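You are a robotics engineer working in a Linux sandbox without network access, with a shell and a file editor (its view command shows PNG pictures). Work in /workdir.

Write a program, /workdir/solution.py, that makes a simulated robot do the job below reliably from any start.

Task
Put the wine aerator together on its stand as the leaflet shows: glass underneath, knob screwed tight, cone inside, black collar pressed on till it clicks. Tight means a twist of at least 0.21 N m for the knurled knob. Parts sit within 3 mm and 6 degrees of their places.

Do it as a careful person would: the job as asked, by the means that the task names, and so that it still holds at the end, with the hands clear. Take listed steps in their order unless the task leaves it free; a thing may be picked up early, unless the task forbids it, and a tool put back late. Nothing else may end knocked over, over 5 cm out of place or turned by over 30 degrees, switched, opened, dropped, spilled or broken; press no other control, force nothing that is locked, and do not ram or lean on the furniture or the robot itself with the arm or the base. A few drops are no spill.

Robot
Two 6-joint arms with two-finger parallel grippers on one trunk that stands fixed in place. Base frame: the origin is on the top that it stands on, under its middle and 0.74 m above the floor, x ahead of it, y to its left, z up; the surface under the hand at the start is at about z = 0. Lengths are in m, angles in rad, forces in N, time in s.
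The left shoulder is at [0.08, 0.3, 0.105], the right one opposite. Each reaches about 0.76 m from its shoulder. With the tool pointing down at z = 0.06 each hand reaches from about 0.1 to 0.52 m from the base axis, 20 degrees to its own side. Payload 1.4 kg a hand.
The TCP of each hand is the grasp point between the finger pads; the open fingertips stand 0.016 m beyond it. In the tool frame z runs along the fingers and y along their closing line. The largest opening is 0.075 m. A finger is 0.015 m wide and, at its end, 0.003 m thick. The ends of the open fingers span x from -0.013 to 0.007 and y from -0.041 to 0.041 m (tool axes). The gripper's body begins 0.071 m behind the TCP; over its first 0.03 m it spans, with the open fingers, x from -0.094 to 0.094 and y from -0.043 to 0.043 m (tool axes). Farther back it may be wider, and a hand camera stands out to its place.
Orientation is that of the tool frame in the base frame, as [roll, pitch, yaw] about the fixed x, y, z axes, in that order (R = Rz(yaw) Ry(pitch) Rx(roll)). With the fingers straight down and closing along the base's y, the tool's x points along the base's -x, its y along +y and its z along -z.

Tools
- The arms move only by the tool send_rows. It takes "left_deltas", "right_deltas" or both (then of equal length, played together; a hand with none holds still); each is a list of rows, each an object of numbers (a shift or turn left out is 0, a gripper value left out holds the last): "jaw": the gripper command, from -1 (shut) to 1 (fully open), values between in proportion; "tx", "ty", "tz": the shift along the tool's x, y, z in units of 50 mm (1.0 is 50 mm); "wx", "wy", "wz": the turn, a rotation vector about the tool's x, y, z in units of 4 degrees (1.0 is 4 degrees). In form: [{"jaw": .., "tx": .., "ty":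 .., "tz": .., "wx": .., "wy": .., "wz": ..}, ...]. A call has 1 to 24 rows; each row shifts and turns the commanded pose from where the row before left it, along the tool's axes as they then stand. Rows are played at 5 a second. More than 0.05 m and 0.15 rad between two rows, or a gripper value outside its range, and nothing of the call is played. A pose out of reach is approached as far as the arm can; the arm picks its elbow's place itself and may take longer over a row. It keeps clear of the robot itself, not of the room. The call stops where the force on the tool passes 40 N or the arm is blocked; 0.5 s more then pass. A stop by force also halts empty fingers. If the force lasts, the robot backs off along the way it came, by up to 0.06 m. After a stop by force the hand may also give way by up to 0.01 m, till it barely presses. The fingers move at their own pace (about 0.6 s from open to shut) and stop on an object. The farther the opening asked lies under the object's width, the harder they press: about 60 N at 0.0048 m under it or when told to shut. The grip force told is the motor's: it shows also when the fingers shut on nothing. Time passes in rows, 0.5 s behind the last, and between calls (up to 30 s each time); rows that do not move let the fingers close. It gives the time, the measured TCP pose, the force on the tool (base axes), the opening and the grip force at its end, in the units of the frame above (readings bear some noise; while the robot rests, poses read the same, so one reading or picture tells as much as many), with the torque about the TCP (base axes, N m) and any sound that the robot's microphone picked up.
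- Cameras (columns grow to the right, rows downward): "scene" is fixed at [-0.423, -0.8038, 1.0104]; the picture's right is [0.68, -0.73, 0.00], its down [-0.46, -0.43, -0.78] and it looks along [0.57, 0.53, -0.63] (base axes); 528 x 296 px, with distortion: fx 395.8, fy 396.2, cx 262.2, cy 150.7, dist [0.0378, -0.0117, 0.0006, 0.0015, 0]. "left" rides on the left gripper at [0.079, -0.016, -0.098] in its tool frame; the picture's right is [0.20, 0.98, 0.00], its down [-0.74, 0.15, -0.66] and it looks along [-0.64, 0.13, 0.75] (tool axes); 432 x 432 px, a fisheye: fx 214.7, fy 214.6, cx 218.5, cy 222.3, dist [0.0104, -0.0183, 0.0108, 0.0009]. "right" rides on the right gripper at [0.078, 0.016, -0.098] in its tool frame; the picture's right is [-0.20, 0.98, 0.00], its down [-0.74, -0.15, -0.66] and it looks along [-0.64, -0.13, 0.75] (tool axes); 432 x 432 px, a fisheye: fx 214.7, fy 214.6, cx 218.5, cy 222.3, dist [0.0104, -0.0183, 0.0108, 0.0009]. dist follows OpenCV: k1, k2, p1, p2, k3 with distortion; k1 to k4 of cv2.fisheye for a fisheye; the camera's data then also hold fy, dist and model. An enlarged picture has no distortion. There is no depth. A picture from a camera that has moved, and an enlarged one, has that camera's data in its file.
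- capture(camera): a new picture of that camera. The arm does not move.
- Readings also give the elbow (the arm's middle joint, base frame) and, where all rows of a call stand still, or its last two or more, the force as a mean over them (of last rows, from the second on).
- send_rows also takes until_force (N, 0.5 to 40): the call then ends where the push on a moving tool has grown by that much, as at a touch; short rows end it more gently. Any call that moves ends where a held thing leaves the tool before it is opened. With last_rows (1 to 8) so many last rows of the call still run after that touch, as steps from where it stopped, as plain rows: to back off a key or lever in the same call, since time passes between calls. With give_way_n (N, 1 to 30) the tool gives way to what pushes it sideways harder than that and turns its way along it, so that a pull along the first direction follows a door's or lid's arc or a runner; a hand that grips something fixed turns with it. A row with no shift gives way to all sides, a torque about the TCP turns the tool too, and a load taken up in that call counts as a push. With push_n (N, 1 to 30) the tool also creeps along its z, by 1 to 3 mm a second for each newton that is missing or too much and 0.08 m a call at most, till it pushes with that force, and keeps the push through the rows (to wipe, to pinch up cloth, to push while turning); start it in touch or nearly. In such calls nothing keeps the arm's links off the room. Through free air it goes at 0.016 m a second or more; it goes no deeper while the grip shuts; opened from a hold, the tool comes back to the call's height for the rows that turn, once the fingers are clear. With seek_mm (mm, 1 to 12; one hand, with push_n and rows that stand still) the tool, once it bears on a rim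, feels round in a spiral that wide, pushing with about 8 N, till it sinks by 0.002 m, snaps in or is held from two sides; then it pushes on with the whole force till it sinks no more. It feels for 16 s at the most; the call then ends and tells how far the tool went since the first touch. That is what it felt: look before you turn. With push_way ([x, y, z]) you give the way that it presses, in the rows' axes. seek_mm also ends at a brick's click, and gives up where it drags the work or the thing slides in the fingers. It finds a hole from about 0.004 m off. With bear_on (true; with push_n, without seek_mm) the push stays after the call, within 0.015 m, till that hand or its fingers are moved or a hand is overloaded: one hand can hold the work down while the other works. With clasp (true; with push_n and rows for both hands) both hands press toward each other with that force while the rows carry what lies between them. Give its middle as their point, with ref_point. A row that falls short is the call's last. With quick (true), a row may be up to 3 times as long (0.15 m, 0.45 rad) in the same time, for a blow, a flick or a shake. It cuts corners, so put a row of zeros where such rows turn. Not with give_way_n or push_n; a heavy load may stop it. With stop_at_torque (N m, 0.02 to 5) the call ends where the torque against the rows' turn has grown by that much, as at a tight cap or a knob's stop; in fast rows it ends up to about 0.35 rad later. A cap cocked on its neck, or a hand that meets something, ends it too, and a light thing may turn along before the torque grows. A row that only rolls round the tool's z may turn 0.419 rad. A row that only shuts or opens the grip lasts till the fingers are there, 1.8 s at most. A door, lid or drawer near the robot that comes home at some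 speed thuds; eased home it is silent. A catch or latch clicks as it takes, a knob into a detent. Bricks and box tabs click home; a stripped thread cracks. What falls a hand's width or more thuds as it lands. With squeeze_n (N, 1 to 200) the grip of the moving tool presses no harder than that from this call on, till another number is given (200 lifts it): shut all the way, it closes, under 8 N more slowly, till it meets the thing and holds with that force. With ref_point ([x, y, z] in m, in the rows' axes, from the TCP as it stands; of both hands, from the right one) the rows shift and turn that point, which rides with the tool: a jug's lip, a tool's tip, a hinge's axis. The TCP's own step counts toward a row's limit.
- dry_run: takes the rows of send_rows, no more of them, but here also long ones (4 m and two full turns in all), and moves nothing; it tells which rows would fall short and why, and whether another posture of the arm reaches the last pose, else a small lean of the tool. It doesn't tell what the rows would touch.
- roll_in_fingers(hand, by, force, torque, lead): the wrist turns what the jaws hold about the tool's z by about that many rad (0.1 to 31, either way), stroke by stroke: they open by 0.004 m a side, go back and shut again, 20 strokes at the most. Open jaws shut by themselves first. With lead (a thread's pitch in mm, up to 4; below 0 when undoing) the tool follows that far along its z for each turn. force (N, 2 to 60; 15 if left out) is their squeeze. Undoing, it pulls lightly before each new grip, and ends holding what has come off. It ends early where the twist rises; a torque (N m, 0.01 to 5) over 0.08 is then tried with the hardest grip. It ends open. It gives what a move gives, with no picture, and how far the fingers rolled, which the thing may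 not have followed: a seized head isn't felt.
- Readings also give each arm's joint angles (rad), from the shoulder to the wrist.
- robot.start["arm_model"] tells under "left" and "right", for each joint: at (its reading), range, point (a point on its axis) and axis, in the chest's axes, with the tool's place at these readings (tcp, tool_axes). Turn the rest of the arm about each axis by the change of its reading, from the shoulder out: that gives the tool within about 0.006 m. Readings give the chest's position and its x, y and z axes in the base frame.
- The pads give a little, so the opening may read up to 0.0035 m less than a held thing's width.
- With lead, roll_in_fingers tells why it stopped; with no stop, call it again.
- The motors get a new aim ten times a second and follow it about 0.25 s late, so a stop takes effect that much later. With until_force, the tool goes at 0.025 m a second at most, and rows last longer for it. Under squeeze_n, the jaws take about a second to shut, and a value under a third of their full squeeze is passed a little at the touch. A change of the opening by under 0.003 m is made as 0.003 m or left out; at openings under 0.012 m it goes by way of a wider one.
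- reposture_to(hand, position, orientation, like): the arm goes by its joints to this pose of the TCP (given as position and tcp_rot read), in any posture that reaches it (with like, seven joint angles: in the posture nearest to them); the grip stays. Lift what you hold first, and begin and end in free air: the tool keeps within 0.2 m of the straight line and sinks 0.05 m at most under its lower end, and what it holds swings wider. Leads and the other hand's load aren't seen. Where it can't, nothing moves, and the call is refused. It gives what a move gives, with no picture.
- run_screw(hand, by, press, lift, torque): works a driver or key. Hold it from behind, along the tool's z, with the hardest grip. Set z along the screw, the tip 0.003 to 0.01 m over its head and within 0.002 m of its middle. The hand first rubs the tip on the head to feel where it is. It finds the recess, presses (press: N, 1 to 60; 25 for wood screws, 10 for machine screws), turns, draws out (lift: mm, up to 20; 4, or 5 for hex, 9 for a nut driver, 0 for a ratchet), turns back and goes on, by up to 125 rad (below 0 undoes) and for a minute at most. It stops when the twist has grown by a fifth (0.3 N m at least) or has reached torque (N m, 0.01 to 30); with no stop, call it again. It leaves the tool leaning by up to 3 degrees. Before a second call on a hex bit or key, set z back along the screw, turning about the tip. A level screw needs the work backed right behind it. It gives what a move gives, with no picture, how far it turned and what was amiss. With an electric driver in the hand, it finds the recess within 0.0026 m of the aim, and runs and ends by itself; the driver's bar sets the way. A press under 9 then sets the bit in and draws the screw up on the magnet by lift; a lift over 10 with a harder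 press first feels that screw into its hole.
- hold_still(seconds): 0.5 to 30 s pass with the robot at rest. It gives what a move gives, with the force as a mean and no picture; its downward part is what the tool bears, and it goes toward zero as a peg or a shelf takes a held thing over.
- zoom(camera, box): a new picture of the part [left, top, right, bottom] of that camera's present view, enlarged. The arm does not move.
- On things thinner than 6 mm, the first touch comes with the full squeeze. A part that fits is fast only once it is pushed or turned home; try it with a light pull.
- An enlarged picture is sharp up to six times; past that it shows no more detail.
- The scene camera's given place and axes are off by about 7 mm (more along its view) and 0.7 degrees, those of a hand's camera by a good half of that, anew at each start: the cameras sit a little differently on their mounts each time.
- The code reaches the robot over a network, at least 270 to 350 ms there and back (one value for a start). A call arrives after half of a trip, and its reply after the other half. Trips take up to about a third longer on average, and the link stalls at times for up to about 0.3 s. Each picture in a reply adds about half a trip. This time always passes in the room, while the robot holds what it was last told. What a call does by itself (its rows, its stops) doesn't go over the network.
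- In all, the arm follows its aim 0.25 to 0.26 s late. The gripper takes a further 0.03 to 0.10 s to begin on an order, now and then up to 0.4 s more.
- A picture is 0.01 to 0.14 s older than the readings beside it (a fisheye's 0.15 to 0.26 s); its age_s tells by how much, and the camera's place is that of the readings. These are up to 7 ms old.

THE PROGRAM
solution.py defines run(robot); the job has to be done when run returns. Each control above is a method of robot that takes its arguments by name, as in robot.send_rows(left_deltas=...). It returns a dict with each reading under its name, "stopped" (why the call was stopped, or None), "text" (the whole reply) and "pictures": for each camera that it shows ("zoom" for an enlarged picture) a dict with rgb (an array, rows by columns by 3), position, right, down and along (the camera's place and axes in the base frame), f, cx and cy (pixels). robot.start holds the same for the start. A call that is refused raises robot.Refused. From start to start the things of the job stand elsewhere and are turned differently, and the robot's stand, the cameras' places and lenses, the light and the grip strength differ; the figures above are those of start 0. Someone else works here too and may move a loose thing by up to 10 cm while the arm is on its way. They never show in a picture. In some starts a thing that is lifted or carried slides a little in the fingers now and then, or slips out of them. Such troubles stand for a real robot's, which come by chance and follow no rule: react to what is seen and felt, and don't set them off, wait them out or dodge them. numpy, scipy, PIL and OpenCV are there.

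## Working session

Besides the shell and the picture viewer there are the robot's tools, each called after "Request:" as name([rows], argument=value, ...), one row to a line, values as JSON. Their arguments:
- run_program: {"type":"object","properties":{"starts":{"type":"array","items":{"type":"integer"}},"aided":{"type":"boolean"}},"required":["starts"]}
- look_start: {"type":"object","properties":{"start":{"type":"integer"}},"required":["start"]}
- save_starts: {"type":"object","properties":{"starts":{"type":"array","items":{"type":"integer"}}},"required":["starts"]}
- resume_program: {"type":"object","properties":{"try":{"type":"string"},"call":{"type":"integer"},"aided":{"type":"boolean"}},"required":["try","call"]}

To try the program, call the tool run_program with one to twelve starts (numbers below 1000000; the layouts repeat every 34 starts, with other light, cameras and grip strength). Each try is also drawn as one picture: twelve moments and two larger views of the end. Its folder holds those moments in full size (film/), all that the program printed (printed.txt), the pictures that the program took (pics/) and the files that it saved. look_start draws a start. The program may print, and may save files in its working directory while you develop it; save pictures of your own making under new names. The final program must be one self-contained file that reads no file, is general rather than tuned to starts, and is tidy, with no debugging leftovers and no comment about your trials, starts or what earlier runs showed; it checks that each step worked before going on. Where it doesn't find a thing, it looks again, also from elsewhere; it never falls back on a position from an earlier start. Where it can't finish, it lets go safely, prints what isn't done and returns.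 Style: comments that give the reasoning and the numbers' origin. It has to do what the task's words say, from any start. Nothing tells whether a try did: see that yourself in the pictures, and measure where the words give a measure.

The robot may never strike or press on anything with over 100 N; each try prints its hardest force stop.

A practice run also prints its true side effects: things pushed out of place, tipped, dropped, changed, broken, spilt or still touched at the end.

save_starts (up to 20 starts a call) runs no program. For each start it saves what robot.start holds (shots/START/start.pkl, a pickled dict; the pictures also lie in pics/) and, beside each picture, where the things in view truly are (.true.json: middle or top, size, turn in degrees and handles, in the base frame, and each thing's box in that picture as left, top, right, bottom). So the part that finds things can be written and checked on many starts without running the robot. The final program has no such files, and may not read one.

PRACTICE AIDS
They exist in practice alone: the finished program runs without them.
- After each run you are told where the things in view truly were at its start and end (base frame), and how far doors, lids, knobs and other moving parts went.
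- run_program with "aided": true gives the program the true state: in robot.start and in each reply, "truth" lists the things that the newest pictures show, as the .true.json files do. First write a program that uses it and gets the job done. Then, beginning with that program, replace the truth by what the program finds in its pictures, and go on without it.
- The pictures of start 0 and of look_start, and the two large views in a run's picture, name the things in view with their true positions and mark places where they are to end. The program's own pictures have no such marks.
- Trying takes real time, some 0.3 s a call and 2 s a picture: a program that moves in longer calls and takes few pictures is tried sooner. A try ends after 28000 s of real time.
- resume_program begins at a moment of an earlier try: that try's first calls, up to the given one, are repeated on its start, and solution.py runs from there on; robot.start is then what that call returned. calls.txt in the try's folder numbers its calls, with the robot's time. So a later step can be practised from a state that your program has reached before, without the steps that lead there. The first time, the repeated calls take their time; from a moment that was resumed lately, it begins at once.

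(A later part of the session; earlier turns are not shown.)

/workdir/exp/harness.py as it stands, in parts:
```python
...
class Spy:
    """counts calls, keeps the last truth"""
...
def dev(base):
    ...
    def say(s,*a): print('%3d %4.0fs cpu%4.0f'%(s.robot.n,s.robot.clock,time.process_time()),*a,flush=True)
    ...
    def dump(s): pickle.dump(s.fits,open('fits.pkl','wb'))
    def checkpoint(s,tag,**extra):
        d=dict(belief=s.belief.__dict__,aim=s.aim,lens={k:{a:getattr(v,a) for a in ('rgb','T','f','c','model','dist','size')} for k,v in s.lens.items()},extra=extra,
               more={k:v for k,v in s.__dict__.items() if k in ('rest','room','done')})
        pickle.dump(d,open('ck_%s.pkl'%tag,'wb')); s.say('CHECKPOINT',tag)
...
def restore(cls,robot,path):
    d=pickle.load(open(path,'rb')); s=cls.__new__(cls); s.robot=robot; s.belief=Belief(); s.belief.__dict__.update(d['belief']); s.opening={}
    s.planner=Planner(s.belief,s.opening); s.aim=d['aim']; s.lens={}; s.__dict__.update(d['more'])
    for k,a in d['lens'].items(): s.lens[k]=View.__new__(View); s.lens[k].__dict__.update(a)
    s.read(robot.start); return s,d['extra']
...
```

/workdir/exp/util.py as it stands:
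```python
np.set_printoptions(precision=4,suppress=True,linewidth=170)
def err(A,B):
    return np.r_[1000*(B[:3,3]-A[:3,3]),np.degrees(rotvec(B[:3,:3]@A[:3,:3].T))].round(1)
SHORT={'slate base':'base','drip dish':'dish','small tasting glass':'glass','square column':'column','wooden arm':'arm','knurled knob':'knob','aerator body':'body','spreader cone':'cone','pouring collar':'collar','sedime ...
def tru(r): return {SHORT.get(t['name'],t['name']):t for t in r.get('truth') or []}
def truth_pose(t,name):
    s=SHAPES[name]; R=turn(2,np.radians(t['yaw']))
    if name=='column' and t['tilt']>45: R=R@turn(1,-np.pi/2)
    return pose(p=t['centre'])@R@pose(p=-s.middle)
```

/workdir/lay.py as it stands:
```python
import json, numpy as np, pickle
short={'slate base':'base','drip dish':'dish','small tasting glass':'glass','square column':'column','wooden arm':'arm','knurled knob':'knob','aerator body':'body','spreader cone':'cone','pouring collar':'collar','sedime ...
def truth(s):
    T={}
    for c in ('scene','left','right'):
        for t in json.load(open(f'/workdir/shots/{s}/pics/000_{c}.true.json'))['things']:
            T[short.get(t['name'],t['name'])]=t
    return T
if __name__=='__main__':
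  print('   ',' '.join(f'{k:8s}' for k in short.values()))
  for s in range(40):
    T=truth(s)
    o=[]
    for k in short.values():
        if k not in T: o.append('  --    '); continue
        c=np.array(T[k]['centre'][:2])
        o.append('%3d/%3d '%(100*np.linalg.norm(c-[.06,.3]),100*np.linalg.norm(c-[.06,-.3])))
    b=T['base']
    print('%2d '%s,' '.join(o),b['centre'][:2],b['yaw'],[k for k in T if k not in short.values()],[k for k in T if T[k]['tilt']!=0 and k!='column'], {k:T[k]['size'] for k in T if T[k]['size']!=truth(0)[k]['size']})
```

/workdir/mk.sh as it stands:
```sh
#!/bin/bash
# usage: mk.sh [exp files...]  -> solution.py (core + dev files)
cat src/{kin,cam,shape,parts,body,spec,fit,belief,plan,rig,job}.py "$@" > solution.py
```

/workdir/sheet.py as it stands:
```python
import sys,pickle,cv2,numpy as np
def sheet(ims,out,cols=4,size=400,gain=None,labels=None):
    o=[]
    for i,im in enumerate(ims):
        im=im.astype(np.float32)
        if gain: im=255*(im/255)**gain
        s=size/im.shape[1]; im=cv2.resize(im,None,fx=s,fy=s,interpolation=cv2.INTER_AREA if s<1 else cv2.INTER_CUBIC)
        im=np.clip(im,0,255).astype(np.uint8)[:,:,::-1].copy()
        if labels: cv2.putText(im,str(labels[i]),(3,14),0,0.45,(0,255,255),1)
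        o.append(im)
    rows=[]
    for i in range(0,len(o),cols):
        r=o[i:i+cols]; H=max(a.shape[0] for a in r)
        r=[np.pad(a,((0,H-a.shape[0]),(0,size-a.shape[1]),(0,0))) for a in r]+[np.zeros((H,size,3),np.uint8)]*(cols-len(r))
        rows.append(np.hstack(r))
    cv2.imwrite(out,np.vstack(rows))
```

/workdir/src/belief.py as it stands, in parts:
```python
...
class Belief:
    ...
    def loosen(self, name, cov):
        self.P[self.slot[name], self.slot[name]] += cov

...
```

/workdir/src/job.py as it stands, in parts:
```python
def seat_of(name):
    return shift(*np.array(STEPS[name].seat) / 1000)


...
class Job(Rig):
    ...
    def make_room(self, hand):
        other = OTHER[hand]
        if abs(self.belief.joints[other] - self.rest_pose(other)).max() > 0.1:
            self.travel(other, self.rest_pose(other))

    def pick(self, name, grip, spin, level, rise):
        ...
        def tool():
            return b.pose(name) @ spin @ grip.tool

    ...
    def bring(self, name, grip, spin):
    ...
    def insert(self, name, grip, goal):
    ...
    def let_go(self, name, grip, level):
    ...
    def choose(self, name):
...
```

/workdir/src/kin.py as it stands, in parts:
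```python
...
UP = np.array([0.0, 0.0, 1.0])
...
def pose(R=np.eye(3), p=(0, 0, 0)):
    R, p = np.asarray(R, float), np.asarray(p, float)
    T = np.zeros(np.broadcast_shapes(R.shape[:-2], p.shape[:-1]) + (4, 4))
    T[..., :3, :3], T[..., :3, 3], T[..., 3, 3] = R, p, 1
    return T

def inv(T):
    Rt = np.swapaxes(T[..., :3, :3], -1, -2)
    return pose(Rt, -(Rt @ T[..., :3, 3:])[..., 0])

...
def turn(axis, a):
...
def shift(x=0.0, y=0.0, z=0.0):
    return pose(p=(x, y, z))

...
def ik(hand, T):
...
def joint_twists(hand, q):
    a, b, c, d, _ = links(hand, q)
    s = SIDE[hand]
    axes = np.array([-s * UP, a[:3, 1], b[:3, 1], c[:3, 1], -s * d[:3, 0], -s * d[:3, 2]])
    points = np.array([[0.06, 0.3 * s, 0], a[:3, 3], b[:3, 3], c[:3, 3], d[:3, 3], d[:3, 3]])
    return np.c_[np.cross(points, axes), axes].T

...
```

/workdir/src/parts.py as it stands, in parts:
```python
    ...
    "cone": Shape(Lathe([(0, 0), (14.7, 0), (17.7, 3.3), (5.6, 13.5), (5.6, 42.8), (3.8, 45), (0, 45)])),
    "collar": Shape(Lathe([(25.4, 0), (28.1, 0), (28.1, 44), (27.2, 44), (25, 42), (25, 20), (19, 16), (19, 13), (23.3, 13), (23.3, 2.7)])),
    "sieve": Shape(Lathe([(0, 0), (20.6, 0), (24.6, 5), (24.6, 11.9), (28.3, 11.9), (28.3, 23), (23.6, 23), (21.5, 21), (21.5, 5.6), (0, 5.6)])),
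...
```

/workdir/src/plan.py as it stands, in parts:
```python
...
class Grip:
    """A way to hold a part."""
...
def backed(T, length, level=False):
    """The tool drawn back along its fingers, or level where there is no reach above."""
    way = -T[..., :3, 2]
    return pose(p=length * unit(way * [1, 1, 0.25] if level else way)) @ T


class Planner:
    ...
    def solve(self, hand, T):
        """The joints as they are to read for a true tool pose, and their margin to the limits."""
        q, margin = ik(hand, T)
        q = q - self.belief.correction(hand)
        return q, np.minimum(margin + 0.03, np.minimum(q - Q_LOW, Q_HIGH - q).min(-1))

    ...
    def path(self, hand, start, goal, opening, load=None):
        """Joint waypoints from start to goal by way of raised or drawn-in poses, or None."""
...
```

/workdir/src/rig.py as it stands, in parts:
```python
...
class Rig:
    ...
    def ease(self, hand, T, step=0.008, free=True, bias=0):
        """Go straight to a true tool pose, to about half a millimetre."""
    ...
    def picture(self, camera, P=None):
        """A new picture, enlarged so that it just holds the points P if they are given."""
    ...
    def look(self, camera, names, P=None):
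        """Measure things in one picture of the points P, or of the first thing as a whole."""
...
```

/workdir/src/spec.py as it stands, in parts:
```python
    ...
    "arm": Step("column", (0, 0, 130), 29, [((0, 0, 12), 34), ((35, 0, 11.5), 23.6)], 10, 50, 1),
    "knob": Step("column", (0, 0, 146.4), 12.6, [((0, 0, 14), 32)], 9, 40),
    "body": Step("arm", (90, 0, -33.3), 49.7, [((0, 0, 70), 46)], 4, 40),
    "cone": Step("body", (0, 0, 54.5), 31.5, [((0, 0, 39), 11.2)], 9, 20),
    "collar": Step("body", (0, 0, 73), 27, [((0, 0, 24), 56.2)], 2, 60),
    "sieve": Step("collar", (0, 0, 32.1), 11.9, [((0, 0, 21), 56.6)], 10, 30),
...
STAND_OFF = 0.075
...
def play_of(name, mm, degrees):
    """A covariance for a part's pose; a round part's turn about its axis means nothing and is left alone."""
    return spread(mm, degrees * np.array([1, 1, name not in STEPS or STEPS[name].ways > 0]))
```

```bash
cd /workdir
sed -i 's/(0, 0, 146.4), 12.6/(0, 0, 146.3), 12.7/' src/spec.py
cat > exp/e11.py <<'E'
def run(robot):
    j,ex=restore(dev(Job),Spy(robot),'/workdir/runs/023_start28/ck_t0.pkl')
    try:
        b=j.belief; p=j.planner; h='right'
        j.ease(h,backed(b.pose(h),STAND_OFF))
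        b.loosen('arm',play_of('arm',1,2)); j.look(h,['arm','column','knob']); print(err(seat_of('arm'),b.local['arm']))
        for name in ('body','cone','collar'):
            cost,grip,take,give=j.choose(name); j.say(name,cost,grip.hand,grip.tool[:3,2],take[1],give[1]); h=grip.hand
            j.make_room(grip.hand)
            j.pick(name,grip,*take,0.03); j.say('picked',j.opening,err(inv(grip.tool),j.belief.local[name]))
            goal=j.bring(name,grip,give[0])
            if name=='collar': j.checkpoint('collar',grip=grip.__dict__,give=give); break
            j.insert(name,grip,goal)
            j.let_go(name,grip,give[1]); j.checkpoint(name); j.dump(); print(j.robot.truth[name])
    except Exception: traceback.print_exc()
    j.dump()
E
./mk.sh exp/util.py exp/harness.py exp/e11.py
```

```text
(no output)
```

Request:
resume_program(try="023_start28", call=413, aided=true)

```text
start 28: the program ran to its end; ended at 1255 s after 90 calls; force stops 0; side effects: aer bowl is still touched; picture: runs/026_start28/film.png
truly, at the start (base frame, m): slate base middle [0.362, 0.028, 0.03], turned -68.0 degrees; drip dish middle [0.19, 0.147, 0.009], turned -47.0 degrees; small tasting glass middle [0.18, -0.438, 0.037], turned 60.0 degrees; square column middle [0.314, 0.246, 0.01], turned 71.0 degrees; wooden arm middle [0.421, 0.303, 0.008], turned 72.0 degrees; aerator body middle [0.393, -0.257, 0.043], turned 165.0 degrees; spreader cone middle [0.489, -0.156, 0.023], turned 64.0 degrees; sediment sieve middle [0.205, -0.312, 0.012], turned -83.0 degrees; knurled knob middle [0.176, -0.039, 0.011], turned 99.0 degrees; pouring collar middle [0.249, -0.217, 0.022], turned -96.0 degrees; wine aerator leaflet middle [0.622, 0.249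, 0.133], turned -93.0 degrees
truly, at the end (base frame, m): slate base middle [0.359, 0.027, 0.03], turned -70.0 degrees; drip dish middle [0.374, -0.01, 0.029], turned -49.0 degrees; small tasting glass middle [0.376, -0.009, 0.061], turned -180.0 degrees; wooden arm middle [0.359, 0.027, 0.158], turned -70.0 degrees; aerator body middle [0.373, -0.012, 0.159], turned -169.0 degrees; spreader cone middle [0.373, -0.013, 0.192], turned 81.0 degrees; sediment sieve middle [0.205, -0.312, 0.012], turned -83.0 degrees; knurled knob middle [0.343, 0.072, 0.178], turned 67.0 degrees; pouring collar middle [0.376, -0.013, 0.243], turned -68.0 degrees; wine aerator leaflet middle [0.622, 0.249, 0.133], turned -93.0 degrees
-0.  0.  0. -0.] vs truth [ 0. 10. -1.]
 58 1168s cpu   7 line up cone {'body': True, 'cone': True} [-0.8 -0.3  0.7] [ 0.1  0.1 -0.1]
 59 1173s cpu   7 down cone 27.5 [-0.  -0.2  0. ] [ 0.1 -0.1 -0. ]
 60 1178s cpu   7 down cone 15.5 [-0.3  0.6  0.4] [ 0.3  0.1 -0.1]
 61 1183s cpu   7 down cone -3.0 [1.4 2.  3. ] [ 0.6 -0.4 -0.1]
      fit34 right cone q=0.28 m=0.1 n=93 move [-0.1  0.1  0.  -0.  -0.1  0. ] vs truth [ 0. 11. -1.]
      fit35 right body q=0.57 m=0.7 n=521 move [-0.1  0.5  0.4 -0.2 -0.   0.1] vs truth [-0. 10. -1.]
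 62 1183s cpu   8 end cone [ 1.4  1.3 -0.5] [ 0.5 -0.4 -0.2]
      fit36 right cone q=0.25 m=0.6 n=149 move [ 0.1 -0.8 -1.7  0.1 -0.1 -0.1] vs truth [ 0.  9. -2.]
      fit37 right body q=0.56 m=0.1 n=557 move [ 0.1 -0.1 -0.4 -0.  -0.  -0. ] vs truth [ 0.  9. -2.]
 66 1194s cpu   8 left cone {'cone': True, 'body': True} [ 0.1 -0.  -0.5] [ 0.2  0.1 -0. ]
 66 1194s cpu   8 CHECKPOINT cone
{'name': 'spreader cone', 'centre': [0.373, -0.013, 0.192], 'size': [0.036, 0.036, 0.045], 'yaw': 81.0, 'tilt': 1, 'foot_top_z': [0.17, 0.215]}
 66 1194s cpu   8 collar 0.37748991252664965 left [ 0.5878  0.     -0.809 ] False False
      fit38 left collar q=0.35 m=2.1 n=660 move [-1.5  3.   1.2  0.4  0.2  0. ] vs truth [3. 8. 1.]
      fit39 left collar q=0.28 m=0.9 n=797 move [ 0.9  0.4 -0.1  0.  -0.1  0. ] vs truth [ 5.  6. -0.]
      fit40 left collar q=0.27 m=3.9 n=798 move [-0.8 -1.4 -1.1 -0.   0.1 -0. ] vs truth [ 3.  5. -1.]
      fit41 left collar q=0.29 m=2.7 n=849 move [ 0.9 -0.1 -0.   0.  -0.2  0. ] vs truth [ 5.  6. -0.]
      fit42 left collar q=0.31 m=0.1 n=798 move [-0.2  0.3  0.2 -0.2 -0.1 -0. ] vs truth [ 5.  5. -0.]
 82 1237s cpu  10 picked {'left': 0.057, 'right': 0.0189} [ 0.1 -0.1 -0.3 -0.  -0.2  0. ]
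      fit43 left base q=0.50 m=1.7 n=387 move [ 4.2 -0.2 -0.2 -0.1 -0.2 -0.2] vs truth [2. 8. 0.]
      fit44 left body q=0.51 m=5.1 n=363 move [ 0.4 -1.1 -2.2  0.2 -0.1 -0. ] vs truth [ 1.  8. -4.]
      fit45 left collar q=0.27 m=0.1 n=823 move [-0.4  0.1  0.   0.1 -0.1 -0. ] vs truth [-0. 10. -2.]
      fit46 scene body q=0.39 m=0.0 n=30 move [-0.1 -0.  -0.  -0.  -0.  -0. ] vs truth [ 1.  9. -2.]
      fit47 left body q=0.51 m=1.6 n=287 move [-0.8 -0.7 -0.3  0.  -0.1 -0.1] vs truth [-0.  8. -2.]
      fit48 left collar q=0.31 m=1.4 n=176 move [-0.   0.2  0.2 -0.3  0.3  0. ] vs truth [-1. 11. -1.]
 90 1254s cpu  11 line up collar {'body': True, 'collar': True} [-0.2 -0.9 -2.1] [ 0.3 -0.  -0.1]
 90 1254s cpu  11 CHECKPOINT collar
```

```bash
cd /workdir && cut -c1-170 runs/026_start28/printed.txt | head -60
```

```text
      fit0 right arm q=0.34 m=0.6 n=459 move [ 0.7  0.3  1.4 -0.7 -0.2  0.1] vs truth [-1. 10. -1.]
      fit1 right column q=0.41 m=1.2 n=80 move [-1.6 -0.1 -0.1 -0.   0.5  0.1] vs truth [-4. 10. -2.]
      fit2 right knob q=0.29 m=0.5 n=48 move [ 0.2  0.3  0.4  0.   0.1 -0.1] vs truth [-2.  9. -1.]
[-0.1  0.4  0.  -0.2  0.4  0.1]
  2 1030s cpu   1 body 0.4242369816553431 right [ 0.5878  0.     -0.809 ] False False
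      fit3 right body q=0.53 m=17.8 n=530 move [ -2.7   6.2 -10.    1.    1.3   0.2] vs truth [  3.  14. -10.]
      fit4 right body q=0.50 m=0.7 n=603 move [-0.4  0.5 -0.8  0.2  0.1 -0. ] vs truth [ 9. 11. -1.]
      fit5 right body q=0.43 m=0.3 n=622 move [-0.3  0.3 -0.   0.2  0.1 -0. ] vs truth [ 9. 11. -0.]
      fit6 right body q=0.42 m=1.2 n=646 move [ 0.1 -0.4 -0.1  0.2 -0.1  0. ] vs truth [ 9. 10. -0.]
      fit7 right body q=0.43 m=0.6 n=644 move [-0.1 -0.3  0.   0.1  0.1 -0. ] vs truth [ 9. 10. -0.]
      fit8 right body q=0.42 m=0.1 n=543 move [ 0.3 -0.1 -0.2 -0.1 -0.2  0. ] vs truth [ 8. 10. -1.]
 17 1066s cpu   2 picked {'left': 0.0359, 'right': 0.044} [-0.1 -0.1  0.3  0.1 -0.2 -0.1]
      fit9 right base q=0.31 m=4.8 n=525 move [ 3.7  2.2  5.8  0.8 -0.5  0.6] vs truth [ 3. 11.  6.]
      fit10 right arm q=0.36 m=1.8 n=404 move [-0.3 -0.7 -0.1 -0.3 -0.2 -0.4] vs truth [ 0.  9. -1.]
      fit11 right body q=0.36 m=0.1 n=560 move [ 0.3 -0.2 -0.  -0.2 -0.1  0. ] vs truth [ 4. 10. -2.]
      fit12 scene arm q=0.40 m=1.6 n=260 move [-2.3  0.1  0.   0.  -0.   0.2] vs truth [-2.  9. -1.]
      fit13 right arm q=0.43 m=0.9 n=372 move [ 0.1 -0.6  0.9  0.  -0.  -0.1] vs truth [-2.  9. -0.]
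      fit14 right body q=0.36 m=0.3 n=243 move [-0.3 -0.2  0.2 -0.  -0.1  0. ] vs truth [ 2. 11. -2.]
 25 1083s cpu   4 line up body {'arm': True, 'body': True} [-0.2  1.1  0.4] [0.5 0.1 0. ]
      fit15 right arm q=0.43 m=0.2 n=381 move [-0.3 -0.1 -0.1 -0.1 -0.1  0.1] vs truth [-2. 10. -1.]
      fit16 right body q=0.37 m=1.4 n=250 move [-0.3  0.4  0.   0.3  0.1  0. ] vs truth [ 1. 11. -2.]
 27 1087s cpu   4 line up body {'arm': True, 'body': True} [0.2 0.3 0.5] [ 0.2  0.  -0. ]
 28 1092s cpu   4 down body 45.7 [ 1.2 -0.   0.5] [ 0.2 -0.2  0.1]
 29 1096s cpu   4 down body 33.7 [ 1.1  0.5 -0.3] [ 0.3 -0.1 -0.1]
 30 1101s cpu   4 down body 19.7 [ 1.3 -0.   0.6] [ 0.1 -0.2  0. ]
 31 1106s cpu   4 down body 5.7 [ 1.2  1.  -0. ] [ 0.2 -0.3  0. ]
 32 1110s cpu   4 down body -3.0 [2.3 0.6 1.3] [ 0.4 -0.4 -0. ]
      fit17 right body q=0.39 m=0.1 n=460 move [-0.   0.1 -0.   0.1  0.1 -0. ] vs truth [ 1. 11. -2.]
      fit18 right arm q=0.45 m=2.5 n=257 move [ 0.6 -0.9  0.   0.5  0.1 -0.3] vs truth [-1.  8. -1.]
 33 1110s cpu   4 end body [ 2.   1.8 -1. ] [ 0.4 -0.4  0.2]
      fit19 right body q=0.51 m=3.6 n=524 move [ 1.4  1.8 -2.5  0.4  0.2  0. ] vs truth [ 1. 12. -3.]
      fit20 right arm q=0.33 m=2.1 n=249 move [-0.8 -0.5 -0.5  0.1  0.2 -0.2] vs truth [-3.  9. -2.]
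 37 1121s cpu   5 left body {'body': True, 'arm': True} [-0.3  1.1 -1. ] [-0.   0.2 -0. ]
 37 1121s cpu   5 CHECKPOINT body
{'name': 'aerator body', 'centre': [0.373, -0.012, 0.159], 'size': [0.046, 0.046, 0.086], 'yaw': -169.0, 'tilt': 1, 'foot_top_z': [0.116, 0.202]}
 37 1121s cpu   5 cone 0.48865943901496744 right [ 0.6947  0.     -0.7193] False False
      fit21 right cone q=0.25 m=5.1 n=255 move [ 2.4 15.5 -3.5  0.1  0.3  0.1] vs truth [ 3. 15. -4.]
      fit22 right cone q=0.27 m=1.9 n=383 move [ 0.8  1.3 -0.4  0.1 -0.5  0.1] vs truth [ 5. 16. -0.]
      fit23 right cone q=0.24 m=1.1 n=407 move [ 0.6  0.7 -0.6  0.3  0.   0. ] vs truth [ 5. 16. -1.]
      fit24 right cone q=0.27 m=2.2 n=351 move [ 1.5  1.3  0.6  0.4 -0.2 -0. ] vs truth [ 6. 15.  1.]
 48 1148s cpu   6 picked {'left': 0.0359, 'right': 0.0108} [-1.6  0.6  0.6 -0.1 -0.3  0.1]
      fit25 right base q=0.36 m=2.8 n=368 move [ 2.5 -0.5  4.4  0.4 -0.3  0.1] vs truth [-0.  9.  5.]
      fit26 right body q=0.45 m=1.3 n=333 move [ 0.1 -0.3 -0.9 -0.   0.  -0. ] vs truth [ 0. 10. -2.]
      fit27 right cone q=0.24 m=0.1 n=353 move [ 0.1  0.1 -0.1  0.4  0.1 -0. ] vs truth [ 1. 12. -2.]
      fit28 scene body q=0.47 m=1.8 n=122 move [-0.2 -1.2 -0.2  0.2 -0.2 -0.2] vs truth [ 0.  9. -2.]
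      fit29 scene cone q=0.15 m=0.1 n=29 move [-0.1 -0.1 -0.1  0.  -0.  -0. ] vs truth [ 0. 10. -2.]
      fit30 right body q=0.41 m=0.5 n=315 move [ 0.3 -0.5  0.4 -0.   0.  -0. ] vs truth [ 0.  9. -1.]
      fit31 right cone q=0.24 m=0.0 n=241 move [ 0.   0.   0.  -0.  -0.1  0. ] vs truth [ 1. 11. -1.]
 56 1164s cpu   7 line up cone {'body': True, 'cone': True} [ 0.4 -1.1 -0.3] [-0.1  0.1 -0.2]
      fit32 right body q=0.42 m=0.3 n=328 move [-0.1 -0.4 -0.1 -0.1  0.1 -0. ] vs truth [-0.  9. -2.]
      fit33 right cone q=0.22 m=0.0 n=253 move [-0. -0. -0.  0.  0. -0.] vs truth [ 0. 10. -1.]
 58 1168s cpu   7 line up cone {'body': True, 'cone': True} [-0.8 -0.3  0.7] [ 0.1  0.1 -0.1]
 59 1173s cpu   7 down cone 27.5 [-0.  -0.2  0. ] [ 0.1 -0.1 -0. ]
 60 1178s cpu   7 down cone 15.5 [-0.3  0.6  0.4] [ 0.3  0.1 -0.1]
 61 1183s cpu   7 down cone -3.0 [1.4 2.  3. ] [ 0.6 -0.4 -0.1]
      fit34 right cone q=0.28 m=0.1 n=93 move [-0.1  0.1  0.  -0.  -0.1  0. ] vs truth [ 0. 11. -1.]
      fit35 right body q=0.57 m=0.7 n=521 move [-0.1  0.5  0.4 -0.2 -0.   0.1] vs truth [-0. 10. -1.]
 62 1183s cpu   8 end cone [ 1.4  1.3 -0.5] [ 0.5 -0.4 -0.2]
      fit36 right cone q=0.25 m=0.6 n=149 move [ 0.1 -0.8 -1.7  0.1 -0.1 -0.1] vs truth [ 0.  9. -2.]
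      fit37 right body q=0.56 m=0.1 n=557 move [ 0.1 -0.1 -0.4 -0.  -0.  -0. ] vs truth [ 0.  9. -2.]
```

```bash
cd /workdir && sed -i 's/(90, 0, -33.3)/(90, 0, -33.8)/; s/(0, 0, 54.5), 31.5/(0, 0, 54), 32/' src/spec.py && cat > exp/e11.py <<'E'
def run(robot):
    j,ex=restore(dev(Job),Spy(robot),'/workdir/runs/026_start28/ck_collar.pkl')
    j.note=lambda *a:None
    try:
        b=j.belief; p=j.planner; grip=Grip(**ex['grip']); h=grip.hand; spin=ex['give'][0]
        def goal(z): return b.pose('body')@shift(z=z)@spin
        def state(tag):
            r=j.reply; K=inv(b.pose('body'))@b.pose('collar')
            j.picture('scene'); t=j.robot.truth
            print(tag,(K[:3,3]*1000).round(1),np.degrees(K[:2,2]).round(1),'F',r[h+'_wrist_force'],r[h+'_grasp_force'],'collar',t['collar']['centre'],t['collar']['tilt'],'body',t['body']['centre'][2],'base',t['base']['centre'],t['base']['yaw'])
            return K
        for z in (.094,.088,.084,.080,.076,.072):
            j.ease(h,goal(z)@inv(b.local['collar']),.002,free=False); K=state(z)
            if K[2,3]-z>.003: break
        j.checkpoint('touch',grip=grip.__dict__,spin=spin)
        T=goal(K[2,3])@inv(b.local['collar']); q=p.solve(h,T)[0]; print(q)
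        for f in (4,8,12,16,20,24,28,0):
            F=-f*UP; at=goal(.097)[:3,3]
            bias=joint_twists(h,q).T@np.r_[F,np.cross(at,F)]/np.array([80,80,80,10,10,7])
            j.ease(h,T,.004,free=False,bias=bias); state(f)
        print(bias,j.reply['text'])
        b.loosen('collar',play_of('collar',2,2)); j.look(h,['collar','body','arm']); state('seen')
        j.checkpoint('pressed',grip=grip.__dict__,spin=spin)
    except Exception: traceback.print_exc()
    j.dump()
E
./mk.sh exp/util.py exp/harness.py exp/e11.py
```

```text
(no output)
```

Request:
resume_program(try="026_start28", call=503, aided=true)

```text
start 28: the program ran to its end; ended at 1327 s after 31 calls; force stops 0; side effects: aer bowl is still touched; picture: runs/027_start28/film.png
truly, at the start (base frame, m): slate base middle [0.362, 0.028, 0.03], turned -68.0 degrees; drip dish middle [0.19, 0.147, 0.009], turned -47.0 degrees; small tasting glass middle [0.18, -0.438, 0.037], turned 60.0 degrees; square column middle [0.314, 0.246, 0.01], turned 71.0 degrees; wooden arm middle [0.421, 0.303, 0.008], turned 72.0 degrees; aerator body middle [0.393, -0.257, 0.043], turned 165.0 degrees; spreader cone middle [0.489, -0.156, 0.023], turned 64.0 degrees; sediment sieve middle [0.205, -0.312, 0.012], turned -83.0 degrees; knurled knob middle [0.176, -0.039, 0.011], turned 99.0 degrees; pouring collar middle [0.249, -0.217, 0.022], turned -96.0 degrees; wine aerator leaflet middle [0.622, 0.249, 0.133], turned -93.0 degrees
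truly, at the end (base frame, m): slate base middle [0.359, 0.027, 0.03], turned -70.0 degrees; drip dish middle [0.374, -0.01, 0.029], turned -49.0 degrees; small tasting glass middle [0.376, -0.009, 0.061], turned -180.0 degrees; wooden arm middle [0.359, 0.027, 0.158], turned -70.0 degrees; aerator body middle [0.373, -0.012, 0.159], turned -169.0 degrees; spreader cone middle [0.373, -0.013, 0.192], turned 81.0 degrees; sediment sieve middle [0.205, -0.312, 0.012], turned -83.0 degrees; knurled knob middle [0.342, 0.072, 0.178], turned 67.0 degrees; pouring collar middle [0.374, -0.013, 0.216], turned -68.0 degrees; wine aerator leaflet middle [0.622, 0.249, 0.133], turned -93.0 degrees
3] [0.2 0.1] F [1.5, -1.2, 0.7] 50.2 collar [0.374, -0.013, 0.218] 1 body 0.159 base [0.359, 0.027, 0.03] -70.0
0.076 [-1.4 -0.3 78.9] [-0.5 -0.2] F [-1.4, 0.9, 0.1] 49.4 collar [0.374, -0.013, 0.217] 0 body 0.159 base [0.359, 0.027, 0.03] -70.0
0.072 [-1.3 -0.  78.7] [-0.8 -0.4] F [-2.4, 2.9, -1.1] 49.8 collar [0.374, -0.013, 0.217] 1 body 0.159 base [0.359, 0.027, 0.03] -70.0
 12 1280s cpu   0 CHECKPOINT touch
[ 0.8027  0.2812  1.1749  0.9977 -0.014  -0.0614]
4 [-1.5 -1.3 78.3] [0.2 0.4] F [-0.2, 0.5, 1.6] 49.7 collar [0.374, -0.013, 0.217] 0 body 0.159 base [0.359, 0.027, 0.03] -70.0
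8 [-1.2 -2.1 76.8] [0.4 0.9] F [-0.3, 1.2, 5.1] 49.9 collar [0.374, -0.014, 0.216] 1 body 0.158 base [0.359, 0.027, 0.03] -70.0
12 [-1.3 -3.  75.1] [0.3 1.3] F [1.0, -1.6, 12.0] 49.8 collar [0.374, -0.014, 0.216] 1 body 0.158 base [0.359, 0.027, 0.03] -70.0
   TEXT 19 heard: snap
16 [-3.1 -2.7 73.1] [0.9 1.3] F [1.9, -1.2, 15.9] 50.5 collar [0.375, -0.013, 0.215] 1 body 0.158 base [0.359, 0.027, 0.03] -70.0
20 [-3.1 -3.3 72. ] [1.2 1.5] F [-1.8, 1.1, 15.2] 50.3 collar [0.375, -0.014, 0.215] 1 body 0.158 base [0.359, 0.027, 0.03] -70.0
24 [-3.3 -4.9 68.9] [1.8 2. ] F [1.1, -0.2, 21.0] 50.1 collar [0.376, -0.014, 0.215] 1 body 0.158 base [0.359, 0.027, 0.03] -70.0
28 [-3.2 -5.1 64.3] [2.3 2.4] F [-0.4, -0.4, 22.9] 49.4 collar [0.375, -0.013, 0.215] 1 body 0.158 base [0.359, 0.027, 0.03] -70.0
0 [-2.  -0.7 78. ] [0.2 0.1] F [0.4, 0.6, -1.5] 50.1 collar [0.374, -0.013, 0.216] 1 body 0.159 base [0.359, 0.027, 0.03] -70.0
[0. 0. 0. 0. 0. 0.] clock: 1324.8
left_position: [0.3705, -0.0206, 0.2322]
left_tcp_rot: [3.106, 0.683, 2.264]
left_wrist_force: [0.4, 0.6, -1.5]
left_wrist_torque: [-0.02, 0.0, 0.0]
left_gripper_width: 0.057
left_grasp_force: 50.1
left_joint angles: [0.803, 0.278, 0.0, 1.18, 1.002, 1.559, -0.058]
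left_elbow: [0.124, 0.2341, 0.359]
right_position: [0.3811, -0.3005, 0.3389]
right_tcp_rot: [3.136, 0.845, 3.138]
right_wrist_force: [0.6, -0.1, 0.4]
right_wrist_torque: [0.02, -0.01, -0.01]
right_gripper_width: 0.0189
right_grasp_force: 0.1
right_joint angles: [-0.005, -0.152, 0.0, 1.248, 1.201, 1.564, 0.0]
right_elbow: [0.0401, -0.3, 0.366]
left joints allow a turn about the tool's z of: [1.92, -2.094]
chest position: [0.0, 0.0001, 0.105]
chest axes: [[1.0, 0.0, 0.0], [0.0, 1.0, 0.0], [0.0, 0.0, 1.0]]
seen [-1.4 -1.3 78.3] [0.3 0.3] F [0.4, 0.6, -1.5] 50.1 collar [0.374, -0.013, 0.216] 1 body 0.159 base [0.359, 0.027, 0.03] -70.0
 31 1325s cpu   1 CHECKPOINT pressed
```

```bash
cd /workdir
sed -i 's/(0, 0, 73), 27/(0, 0, 78), 21/' src/spec.py && sed -i 's/(19, 16), (19, 13), (23.3, 13), (23.3, 2.7)/(19, 16), (19, 8), (23.3, 8), (23.3, 2.7)/' src/parts.py && python t9.py; python lay.py | head -35 | cut -c1-140
```

```text
 0 l +9 1.1 | r+36 0.4 | l+75 2.0 | l+20 2.9 | r+36 0.4 | l+36 0.4 | r+36 0.4 | r+36 0.4 | r+44 0.5 1s
 1 r +9 0.8 | r+44 1.0 | [29>20]   | [69>00]   | [77>00]   | r+44 0.6 | r+44 1.1 | [50>02]   | [00>01]   1s
 2 l +9 1.3 | r+36 0.4 | l+75 1.6 | [99>05]   | l+36 0.4 | r+36 0.4 | r+36 0.4 | [02>45]   | r+44 0.4 1s
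 3 l +9 0.8 | r+36 0.4 | l+65 4.3 | l+20 3.4 | r+36 0.5 | r+36 0.3 | l+44 0.4 | r+36 0.4 | r+44 0.9 1s
 4 l +9 0.8 | l+36 0.5 | l+75 2.5 | [93>10]   | l+36 0.4 | r+36 0.4 | l+36 0.5 | l+36 0.5 | r+44 0.5 1s
 5 l +9 1.0 | r+36 0.4 | l+75 2.0 | l-29 3.5 | r+36 0.4 | r+36 0.3 | r+36 0.4 | r+36 0.4 | l+44 0.4 1s
 6 l +9 0.8 | l+36 0.4 | l+75 1.9 | [97>08]   | l+36 0.3 | r+36 0.3 | r+44 0.5 | r+44 0.5 | r+44 0.6 1s
 7 l-19 2.8 | r+36 0.4 | [32>87]   | [95>50]   | r+36 0.3 | r+36 0.3 | l+36 0.3 | r+36 0.7 | r+44 0.4 1s
 8 l +9 0.8 | r+36 0.4 | l+75 2.1 | [90>76]   | l+36 0.3 | r+36 0.3 | l+36 0.3 | r+36 0.4 | r+44 0.4 1s
 9 r +9 0.8 | l+44 0.7 | [36>05]   | [89>00]   | r+36 0.5 | [01>05]   | r+44 0.5 | r+44 0.5 | r+44 0.7 1s
10 l-19 3.1 | r+36 0.5 | [70>69]   | l+27 0.7 | l+36 0.3 | r+36 0.3 | l+44 0.9 | r+36 0.4 | r+44 0.7 1s
11 l +9 1.4 | r+36 0.4 | r-54 2.6 | [44>17]   | r+36 0.4 | r+27 0.8 | r+36 0.5 | l+44 0.5 | r+44 0.5 1s
12 l-19 2.9 | r+36 0.4 | [40>99]   | l+27 1.7 | l+36 0.8 | l+36 0.6 | l+36 0.4 | l+36 0.8 | [30>30]   1s
13 l +9 0.9 | r+36 0.4 | l+75 2.0 | l+27 0.9 | r+36 0.4 | l+36 0.3 | l+44 0.5 | r+36 0.4 |    ?     1s
14 l +9 1.2 | r+27 0.6 | l+88 2.6 | r+27 1.5 | l+36 0.4 | r+36 0.3 | r+36 0.5 | r+36 0.8 | l+44 0.5 1s
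15 l-19 2.8 | r+36 0.4 | l+88 2.0 | l+36 1.7 | l+36 0.3 | r+27 1.6 | r+44 0.5 | l+44 0.5 | r+44 0.7 1s
16 l +9 0.8 | r+27 0.5 | l+54 2.1 | [91>64]   | r+36 0.3 | r+36 0.3 | r+36 0.3 | l+36 0.4 | l+44 0.7 1s
17 r +9 0.8 | l+36 0.4 | l+75 2.0 | [94>00]   | l+36 0.4 | r+36 0.4 | r+44 0.8 | r+44 0.6 | r+44 1.1 1s
18 r +9 1.1 | r+36 0.4 | r+54 2.0 | [08>00]   | r+36 0.3 | r+36 0.4 | r+36 0.4 | [52>04]   | r+44 0.4 1s
19 r +9 1.8 | r+27 0.6 | l+88 2.2 | [19>10]   | r+36 0.4 | r+36 1.2 | r+44 0.8 | r+44 0.5 | r+44 1.2 1s
20 l +9 0.8 | l+36 0.5 | l+75 1.9 | [91>06]   | l+36 0.3 | r+36 0.3 | r+44 0.5 | r+44 0.5 | r+44 0.5 1s
21 l +9 0.8 | r+36 0.4 | l+65 2.4 | [90>67]   | l+36 0.4 | l+36 0.3 | r+36 0.3 | r+36 1.3 | r+44 0.5 1s
22 l +9 0.8 | r+27 0.4 | l+65 2.3 | [54>80]   | l+36 0.5 | r+36 0.4 | r+36 0.4 | r+36 0.6 | r+44 0.5 1s
23 l-19 3.2 | r+36 0.4 | l+75 2.1 | r+44 1.6 | l+36 0.4 | r+36 0.3 | r+36 0.6 | r+36 0.7 | r+44 0.4 1s
24 l +9 0.8 | l+36 0.4 | l+65 2.3 | [99>70]   | l+36 0.6 | l+44 0.7 | l+36 0.3 | l+36 0.4 | r+44 1.2 1s
25 l +9 0.9 | l+36 0.4 | l+75 2.5 | l+44 1.7 | r+36 0.4 |    ?     | r+36 0.3 | r+44 0.5 | l+44 0.4 1s
26 l +9 0.9 | r+27 0.4 | [42>47]   | l+36 2.0 | l+44 0.4 | l+36 0.4 | r+36 0.3 | r+36 0.4 | r+44 0.4 1s
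27 l +9 0.8 | r+36 0.4 | l+75 1.8 | [90>07]   | r+36 0.3 | l+36 0.4 | r+36 0.3 | l+36 0.3 | r+44 1.0 1s
28 l +9 1.1 | r+27 0.6 | l+75 1.9 | l+36 1.7 | l+36 0.3 | r+36 0.3 | r+36 0.3 | l+36 0.5 | l+44 0.6 1s
29 l +9 0.9 | l+36 0.4 | [90>48]   | [90>04]   | l+44 0.5 | l+44 0.5 | l+44 0.5 | l+44 0.6 | l+44 1.3 1s
30 r +9 1.2 | l+36 0.4 | l+75 2.0 | [90>53]   | l+36 0.4 | l+44 0.5 | r+44 0.7 | l+44 0.5 | r+44 1.0 1s
31 l +9 0.8 | r+27 0.6 | l+75 2.1 | l+44 2.6 | l+36 0.6 | l+36 0.5 | r+36 0.5 | l+44 0.5 | l+44 0.5 1s
32 l +9 0.8 | r+36 0.5 | l+75 2.1 | [90>05]   | l+36 0.3 | l+36 0.4 | l+36 0.3 | l+44 0.5 | l+44 0.4 1s
33 l +9 0.8 | l+36 0.4 | l-70 4.1 | l+27 2.5 | r+36 0.3 | r+44 0.6 | r+44 0.4 | l+36 0.5 | r+44 0.4 1s
    base     dish     glass    column   arm      knob     body     cone     collar   sieve    leaflet 
 0   40/ 43   21/ 64   62/ 31   19/ 45   39/ 25   13/ 48   48/ 19   70/ 51   82/ 38   51/ 33   51/ 79  [0.355, 0.024] -62.0 [] [] {}
 1   54/ 17   38/ 21   95/ 62   31/ 31   28/ 39   46/ 33   62/ 43   54/ 34   53/ 51   72/ 49   32/ 67  [0.216, -0.221] 55.0 [] [] {}
 2   44/ 43   33/ 66   37/ 32   24/ 61   17/ 43   38/ 58   76/ 36   55/ 31   60/ 10   68/ 40   56/ 82  [0.379, -0.008] -113.0 [] [] {}
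 3   28/ 35   34/ 55   67/ 30   20/ 61   31/ 67   52/ 21   46/ 31   60/ 23   49/ 40   73/ 19   58/ 80  [0.175, 0.039] -90.0 [] [] {}
 4   35/ 30   37/ 65   39/ 45   12/ 52   20/ 56   36/ 52   60/ 39   53/ 26   48/ 37   71/ 52   57/ 82  [0.199, -0.025] -18.0 [] [] {}
 5   40/ 39   32/ 74   71/ 37   20/ 57   16/ 44   29/ 31   48/ 26   76/ 34   52/ 34   55/ 15   52/ 81  [0.319, -0.006] -1.0 [] [] {}
 6   38/ 31   32/ 47   54/ 18   20/ 62   47/ 48   32/ 57   78/ 25   53/ 30   74/ 44   56/ 37   57/ 77  [0.238, -0.046] -167.0 [] [] {}
 7   42/ 32   49/ 52   60/ 30   26/ 47   31/ 54   24/ 37   75/ 45   56/ 17   77/ 22   63/ 43   62/ 71  [0.281, -0.061] 147.0 [] [] {}
 8   35/ 38   40/ 83   48/ 49   19/ 66   37/ 68   42/ 61   60/ 49   54/ 12   55/ 39   64/ 37   56/ 89  [0.275, 0.017] -70.0 [] [] {}
 9   61/ 26   65/ 40   53/ 10   29/ 40   29/ 31   47/ 52   68/ 11   91/ 33   46/ 35   78/ 31   67/ 65  [0.322, -0.259] 84.0 [] [] {}
10   27/ 42   53/ 78   52/ 32   20/ 62   37/ 64   45/ 58   43/ 31   48/ 13   44/ 43   41/ 23   67/ 66  [0.232, 0.084] 140.0 [] [] {}
11   49/ 34   30/ 69   72/ 32   23/ 48   25/ 35   43/ 55   76/ 18   74/ 22   41/ 21   67/ 42   61/ 68  [0.346, -0.102] 82.0 [] [] {}
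12   29/ 53   49/100   35/ 37   28/ 83   31/ 76   16/ 76   19/ 60   41/ 21   18/ 69   10/ 57   64/106  [0.327, 0.168] 1.0 [] [] {}
13   38/ 42   14/ 45   65/ 40   17/ 57   29/ 67   27/ 35   55/ 33   61/ 19   74/ 38    --      49/ 73  [0.331, 0.032] -40.0 [] [] {}
14   46/ 33   37/ 63   61/ 17   31/ 33   36/ 48   29/ 64   73/ 30   64/ 33   77/ 22   43/ 18   59/ 69  [0.324, -0.088] -173.0 [] [] {}
15   46/ 30   37/ 54   55/ 38   24/ 51   21/ 40   31/ 33   62/ 14   62/ 32   45/ 18   61/ 50   52/ 71  [0.295, -0.1] -90.0 [] [] {}
16   37/ 40   39/ 78   60/ 46   23/ 68   16/ 45   29/ 59   56/ 31   31/ 31   47/ 54   63/ 22   57/ 84  [0.308, 0.02] -1.0 [] [] {}
17   41/ 24   55/ 38   46/ 50   35/ 44   16/ 43   30/ 57   84/ 39   78/ 19   67/ 37   61/ 21   57/ 74  [0.193, -0.09] -4.0 [] [] {}
18   87/ 44   73/ 17   37/ 44   82/ 32   85/ 27   62/ 29   64/ 39   30/ 39   53/ 11   39/ 28   90/ 32  [0.475, -0.467] 89.0 [] [] {}
19   56/ 24   50/ 41   79/ 28   35/ 38   43/ 17   26/ 57   68/ 16   82/ 23   82/ 44   64/ 43   55/ 69  [0.288, -0.212] -81.0 [] [] {}
20   41/ 26   34/ 54   56/ 18   24/ 46   21/ 41   47/ 48   57/ 45   61/ 34   73/ 47   71/ 31   56/ 75  [0.22, -0.088] 27.0 [] [] {}
21   37/ 39   17/ 45   52/ 43   18/ 60   34/ 60   34/ 27   44/ 18   66/ 49   67/ 15   72/ 32   53/ 82  [0.301, 0.012] 81.0 [] [] {}
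22   33/ 34   35/ 55   54/ 23   21/ 61   56/ 54   20/ 46   57/ 36   43/ 46   62/ 21   62/ 46   54/ 79  [0.221, 0.003] 132.0 [] [] {}
23   50/ 34   37/ 57   91/ 41   27/ 50   16/ 46   33/ 28   70/ 26   64/ 19   43/ 17   71/ 47   58/ 65  [0.348, -0.109] -90.0 [] [] {}
24   38/ 51   26/ 74   47/ 23   11/ 53   32/ 31   21/ 48   61/ 19   55/ 31   49/ 39   77/ 25   57/ 83  [0.386, 0.097] 176.0 [] [] {}
25   39/ 43   27/ 76   35/ 70   44/ 63   49/ 84   54/ 49    --      21/ 46   24/ 62   45/ 20   74/ 89  [0.347, 0.026] -88.0 [] [] {}
26   45/ 34   32/ 64   76/ 50   25/ 50   17/ 43   41/ 53   45/ 19   85/ 31   65/ 35   77/ 32   50/ 74  [0.319, -0.078] 103.0 [] [] {}
27   38/ 39   35/ 66   67/ 38   20/ 56   27/ 61   13/ 51   39/ 22   61/ 40   52/ 19   69/ 18   57/ 76  [0.308, 0.001] 52.0 [] [] {}
28   40/ 44   20/ 46   74/ 18   25/ 60   36/ 70   35/ 28   64/ 33   62/ 45   55/ 20   62/ 14   56/ 78  [0.362, 0.028] -68.0 [] [] {}
29   23/ 46   16/ 75   37/ 65   20/ 73   35/ 79   47/ 61   56/ 41   40/ 20   41/ 31   38/ 50   59/ 98  [0.225, 0.139] 35.0 [] [] {}
30   45/ 24   31/ 47   52/ 44   26/ 41   35/ 67   42/ 61   52/ 34   66/ 38   43/ 39   78/ 31   62/ 68  [0.228, -0.128] -83.0 [] [] {}
31   32/ 31   28/ 59   66/ 19   19/ 48   55/ 40   19/ 41   48/ 19   44/ 35   38/ 46   59/ 24   51/ 76  [0.173, -0.007] 171.0 [] [] {}
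32   32/ 43   18/ 42   68/ 35   23/ 62   32/ 85   42/ 59   50/ 31   35/ 28   60/ 16   56/ 38   57/ 88  [0.292, 0.071] 10.0 [] [] {}
33   27/ 46   15/ 44   49/ 17   19/ 62   26/ 70   43/ 49   72/ 24   45/ 42   38/ 27   50/ 32   53/ 83  [0.265, 0.113] -12.0 [] [] {}
```

```bash
cd /workdir && cat > t.py <<'E'
from dev import *
L=np.arange(-60,100,2.)
print('z\\r ',*['%9.2f'%r for r in np.arange(.08,.72,.04)])
for z in (.015,.05,.11,.14,.17,.2,.23,.27):
    o=[]
    for r in np.arange(.08,.72,.04):
        T=shift(.06+r,-.3,z)@turn(1,np.pi-np.radians(L)); q,m=ik('right',T); ok=L[m>.06]
        o.append('%4d..%3d'%(ok.min(),ok.max()) if len(ok) else '    -    ')
    print('%.3f'%z,*o)
E
python t.py; python - <<'E'
import os; os.chdir('/workdir')
import sys; sys.path.insert(0,'.')
from sheet import sheet
import cv2
ims=[cv2.imread(f'shots/{s}/pics/000_scene.png')[...,::-1] for s in (1,9,18,12,19,17)]
sheet([cv2.resize(i,None,fx=1.5,fy=1.5,interpolation=cv2.INTER_CUBIC) for i in ims],'tmp/a.png',2,792)
E
```

```text
z\r       0.08      0.12      0.16      0.20      0.24      0.28      0.32      0.36      0.40      0.44      0.48      0.52      0.56      0.60      0.64      0.68
0.015  -60.. 32  -60.. 42  -52.. 48  -42.. 50  -36.. 54  -30.. 60  -22.. 68  -16.. 78  -10.. 80   -4.. 82    6.. 86   16.. 88   24.. 92   34.. 96   44.. 98   54.. 98
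0.050  -60.. 36  -48.. 44  -40.. 54  -34.. 60  -28.. 62  -22.. 66  -18.. 72  -12.. 82   -6.. 84    0.. 86   10.. 90   18.. 92   28.. 96   36.. 98   46.. 98   56.. 98
0.110  -10.. 42  -16.. 52  -18.. 60  -16.. 70  -14.. 76  -10.. 78   -6.. 82   -2.. 94    2.. 94    8.. 94   16.. 96   24.. 98   34.. 98   42.. 98   50.. 98   60.. 98
0.140   14.. 42    0.. 58   -6.. 64   -6.. 74   -6.. 84   -4.. 84    0.. 88    4.. 98    8.. 98   12.. 98   20.. 98   28.. 98   36.. 98   44.. 98   54.. 98   62.. 98
0.170   28.. 42   12.. 58    6.. 70    2.. 78    2.. 92    4.. 92    6.. 96    8.. 98   12.. 98   16.. 98   24.. 98   32.. 98   40.. 98   48.. 98   56.. 98   66.. 98
0.200   38.. 42   24.. 58   16.. 74   12.. 82   10.. 96   10.. 98   12.. 98   14.. 98   18.. 98   22.. 98   30.. 98   36.. 98   44.. 98   52.. 98   60.. 98   70.. 98
0.230     -       32.. 58   24.. 80   20.. 88   18.. 98   18.. 98   18.. 98   20.. 98   22.. 98   26.. 98   34.. 98   42.. 98   48.. 98   56.. 98   64.. 98   74.. 98
0.270     -       42.. 58   34.. 82   30.. 96   26.. 98   26.. 98   26.. 98   28.. 98   30.. 98   34.. 98   42.. 98   48.. 98   54.. 98   62.. 98   70.. 98   78.. 98
```

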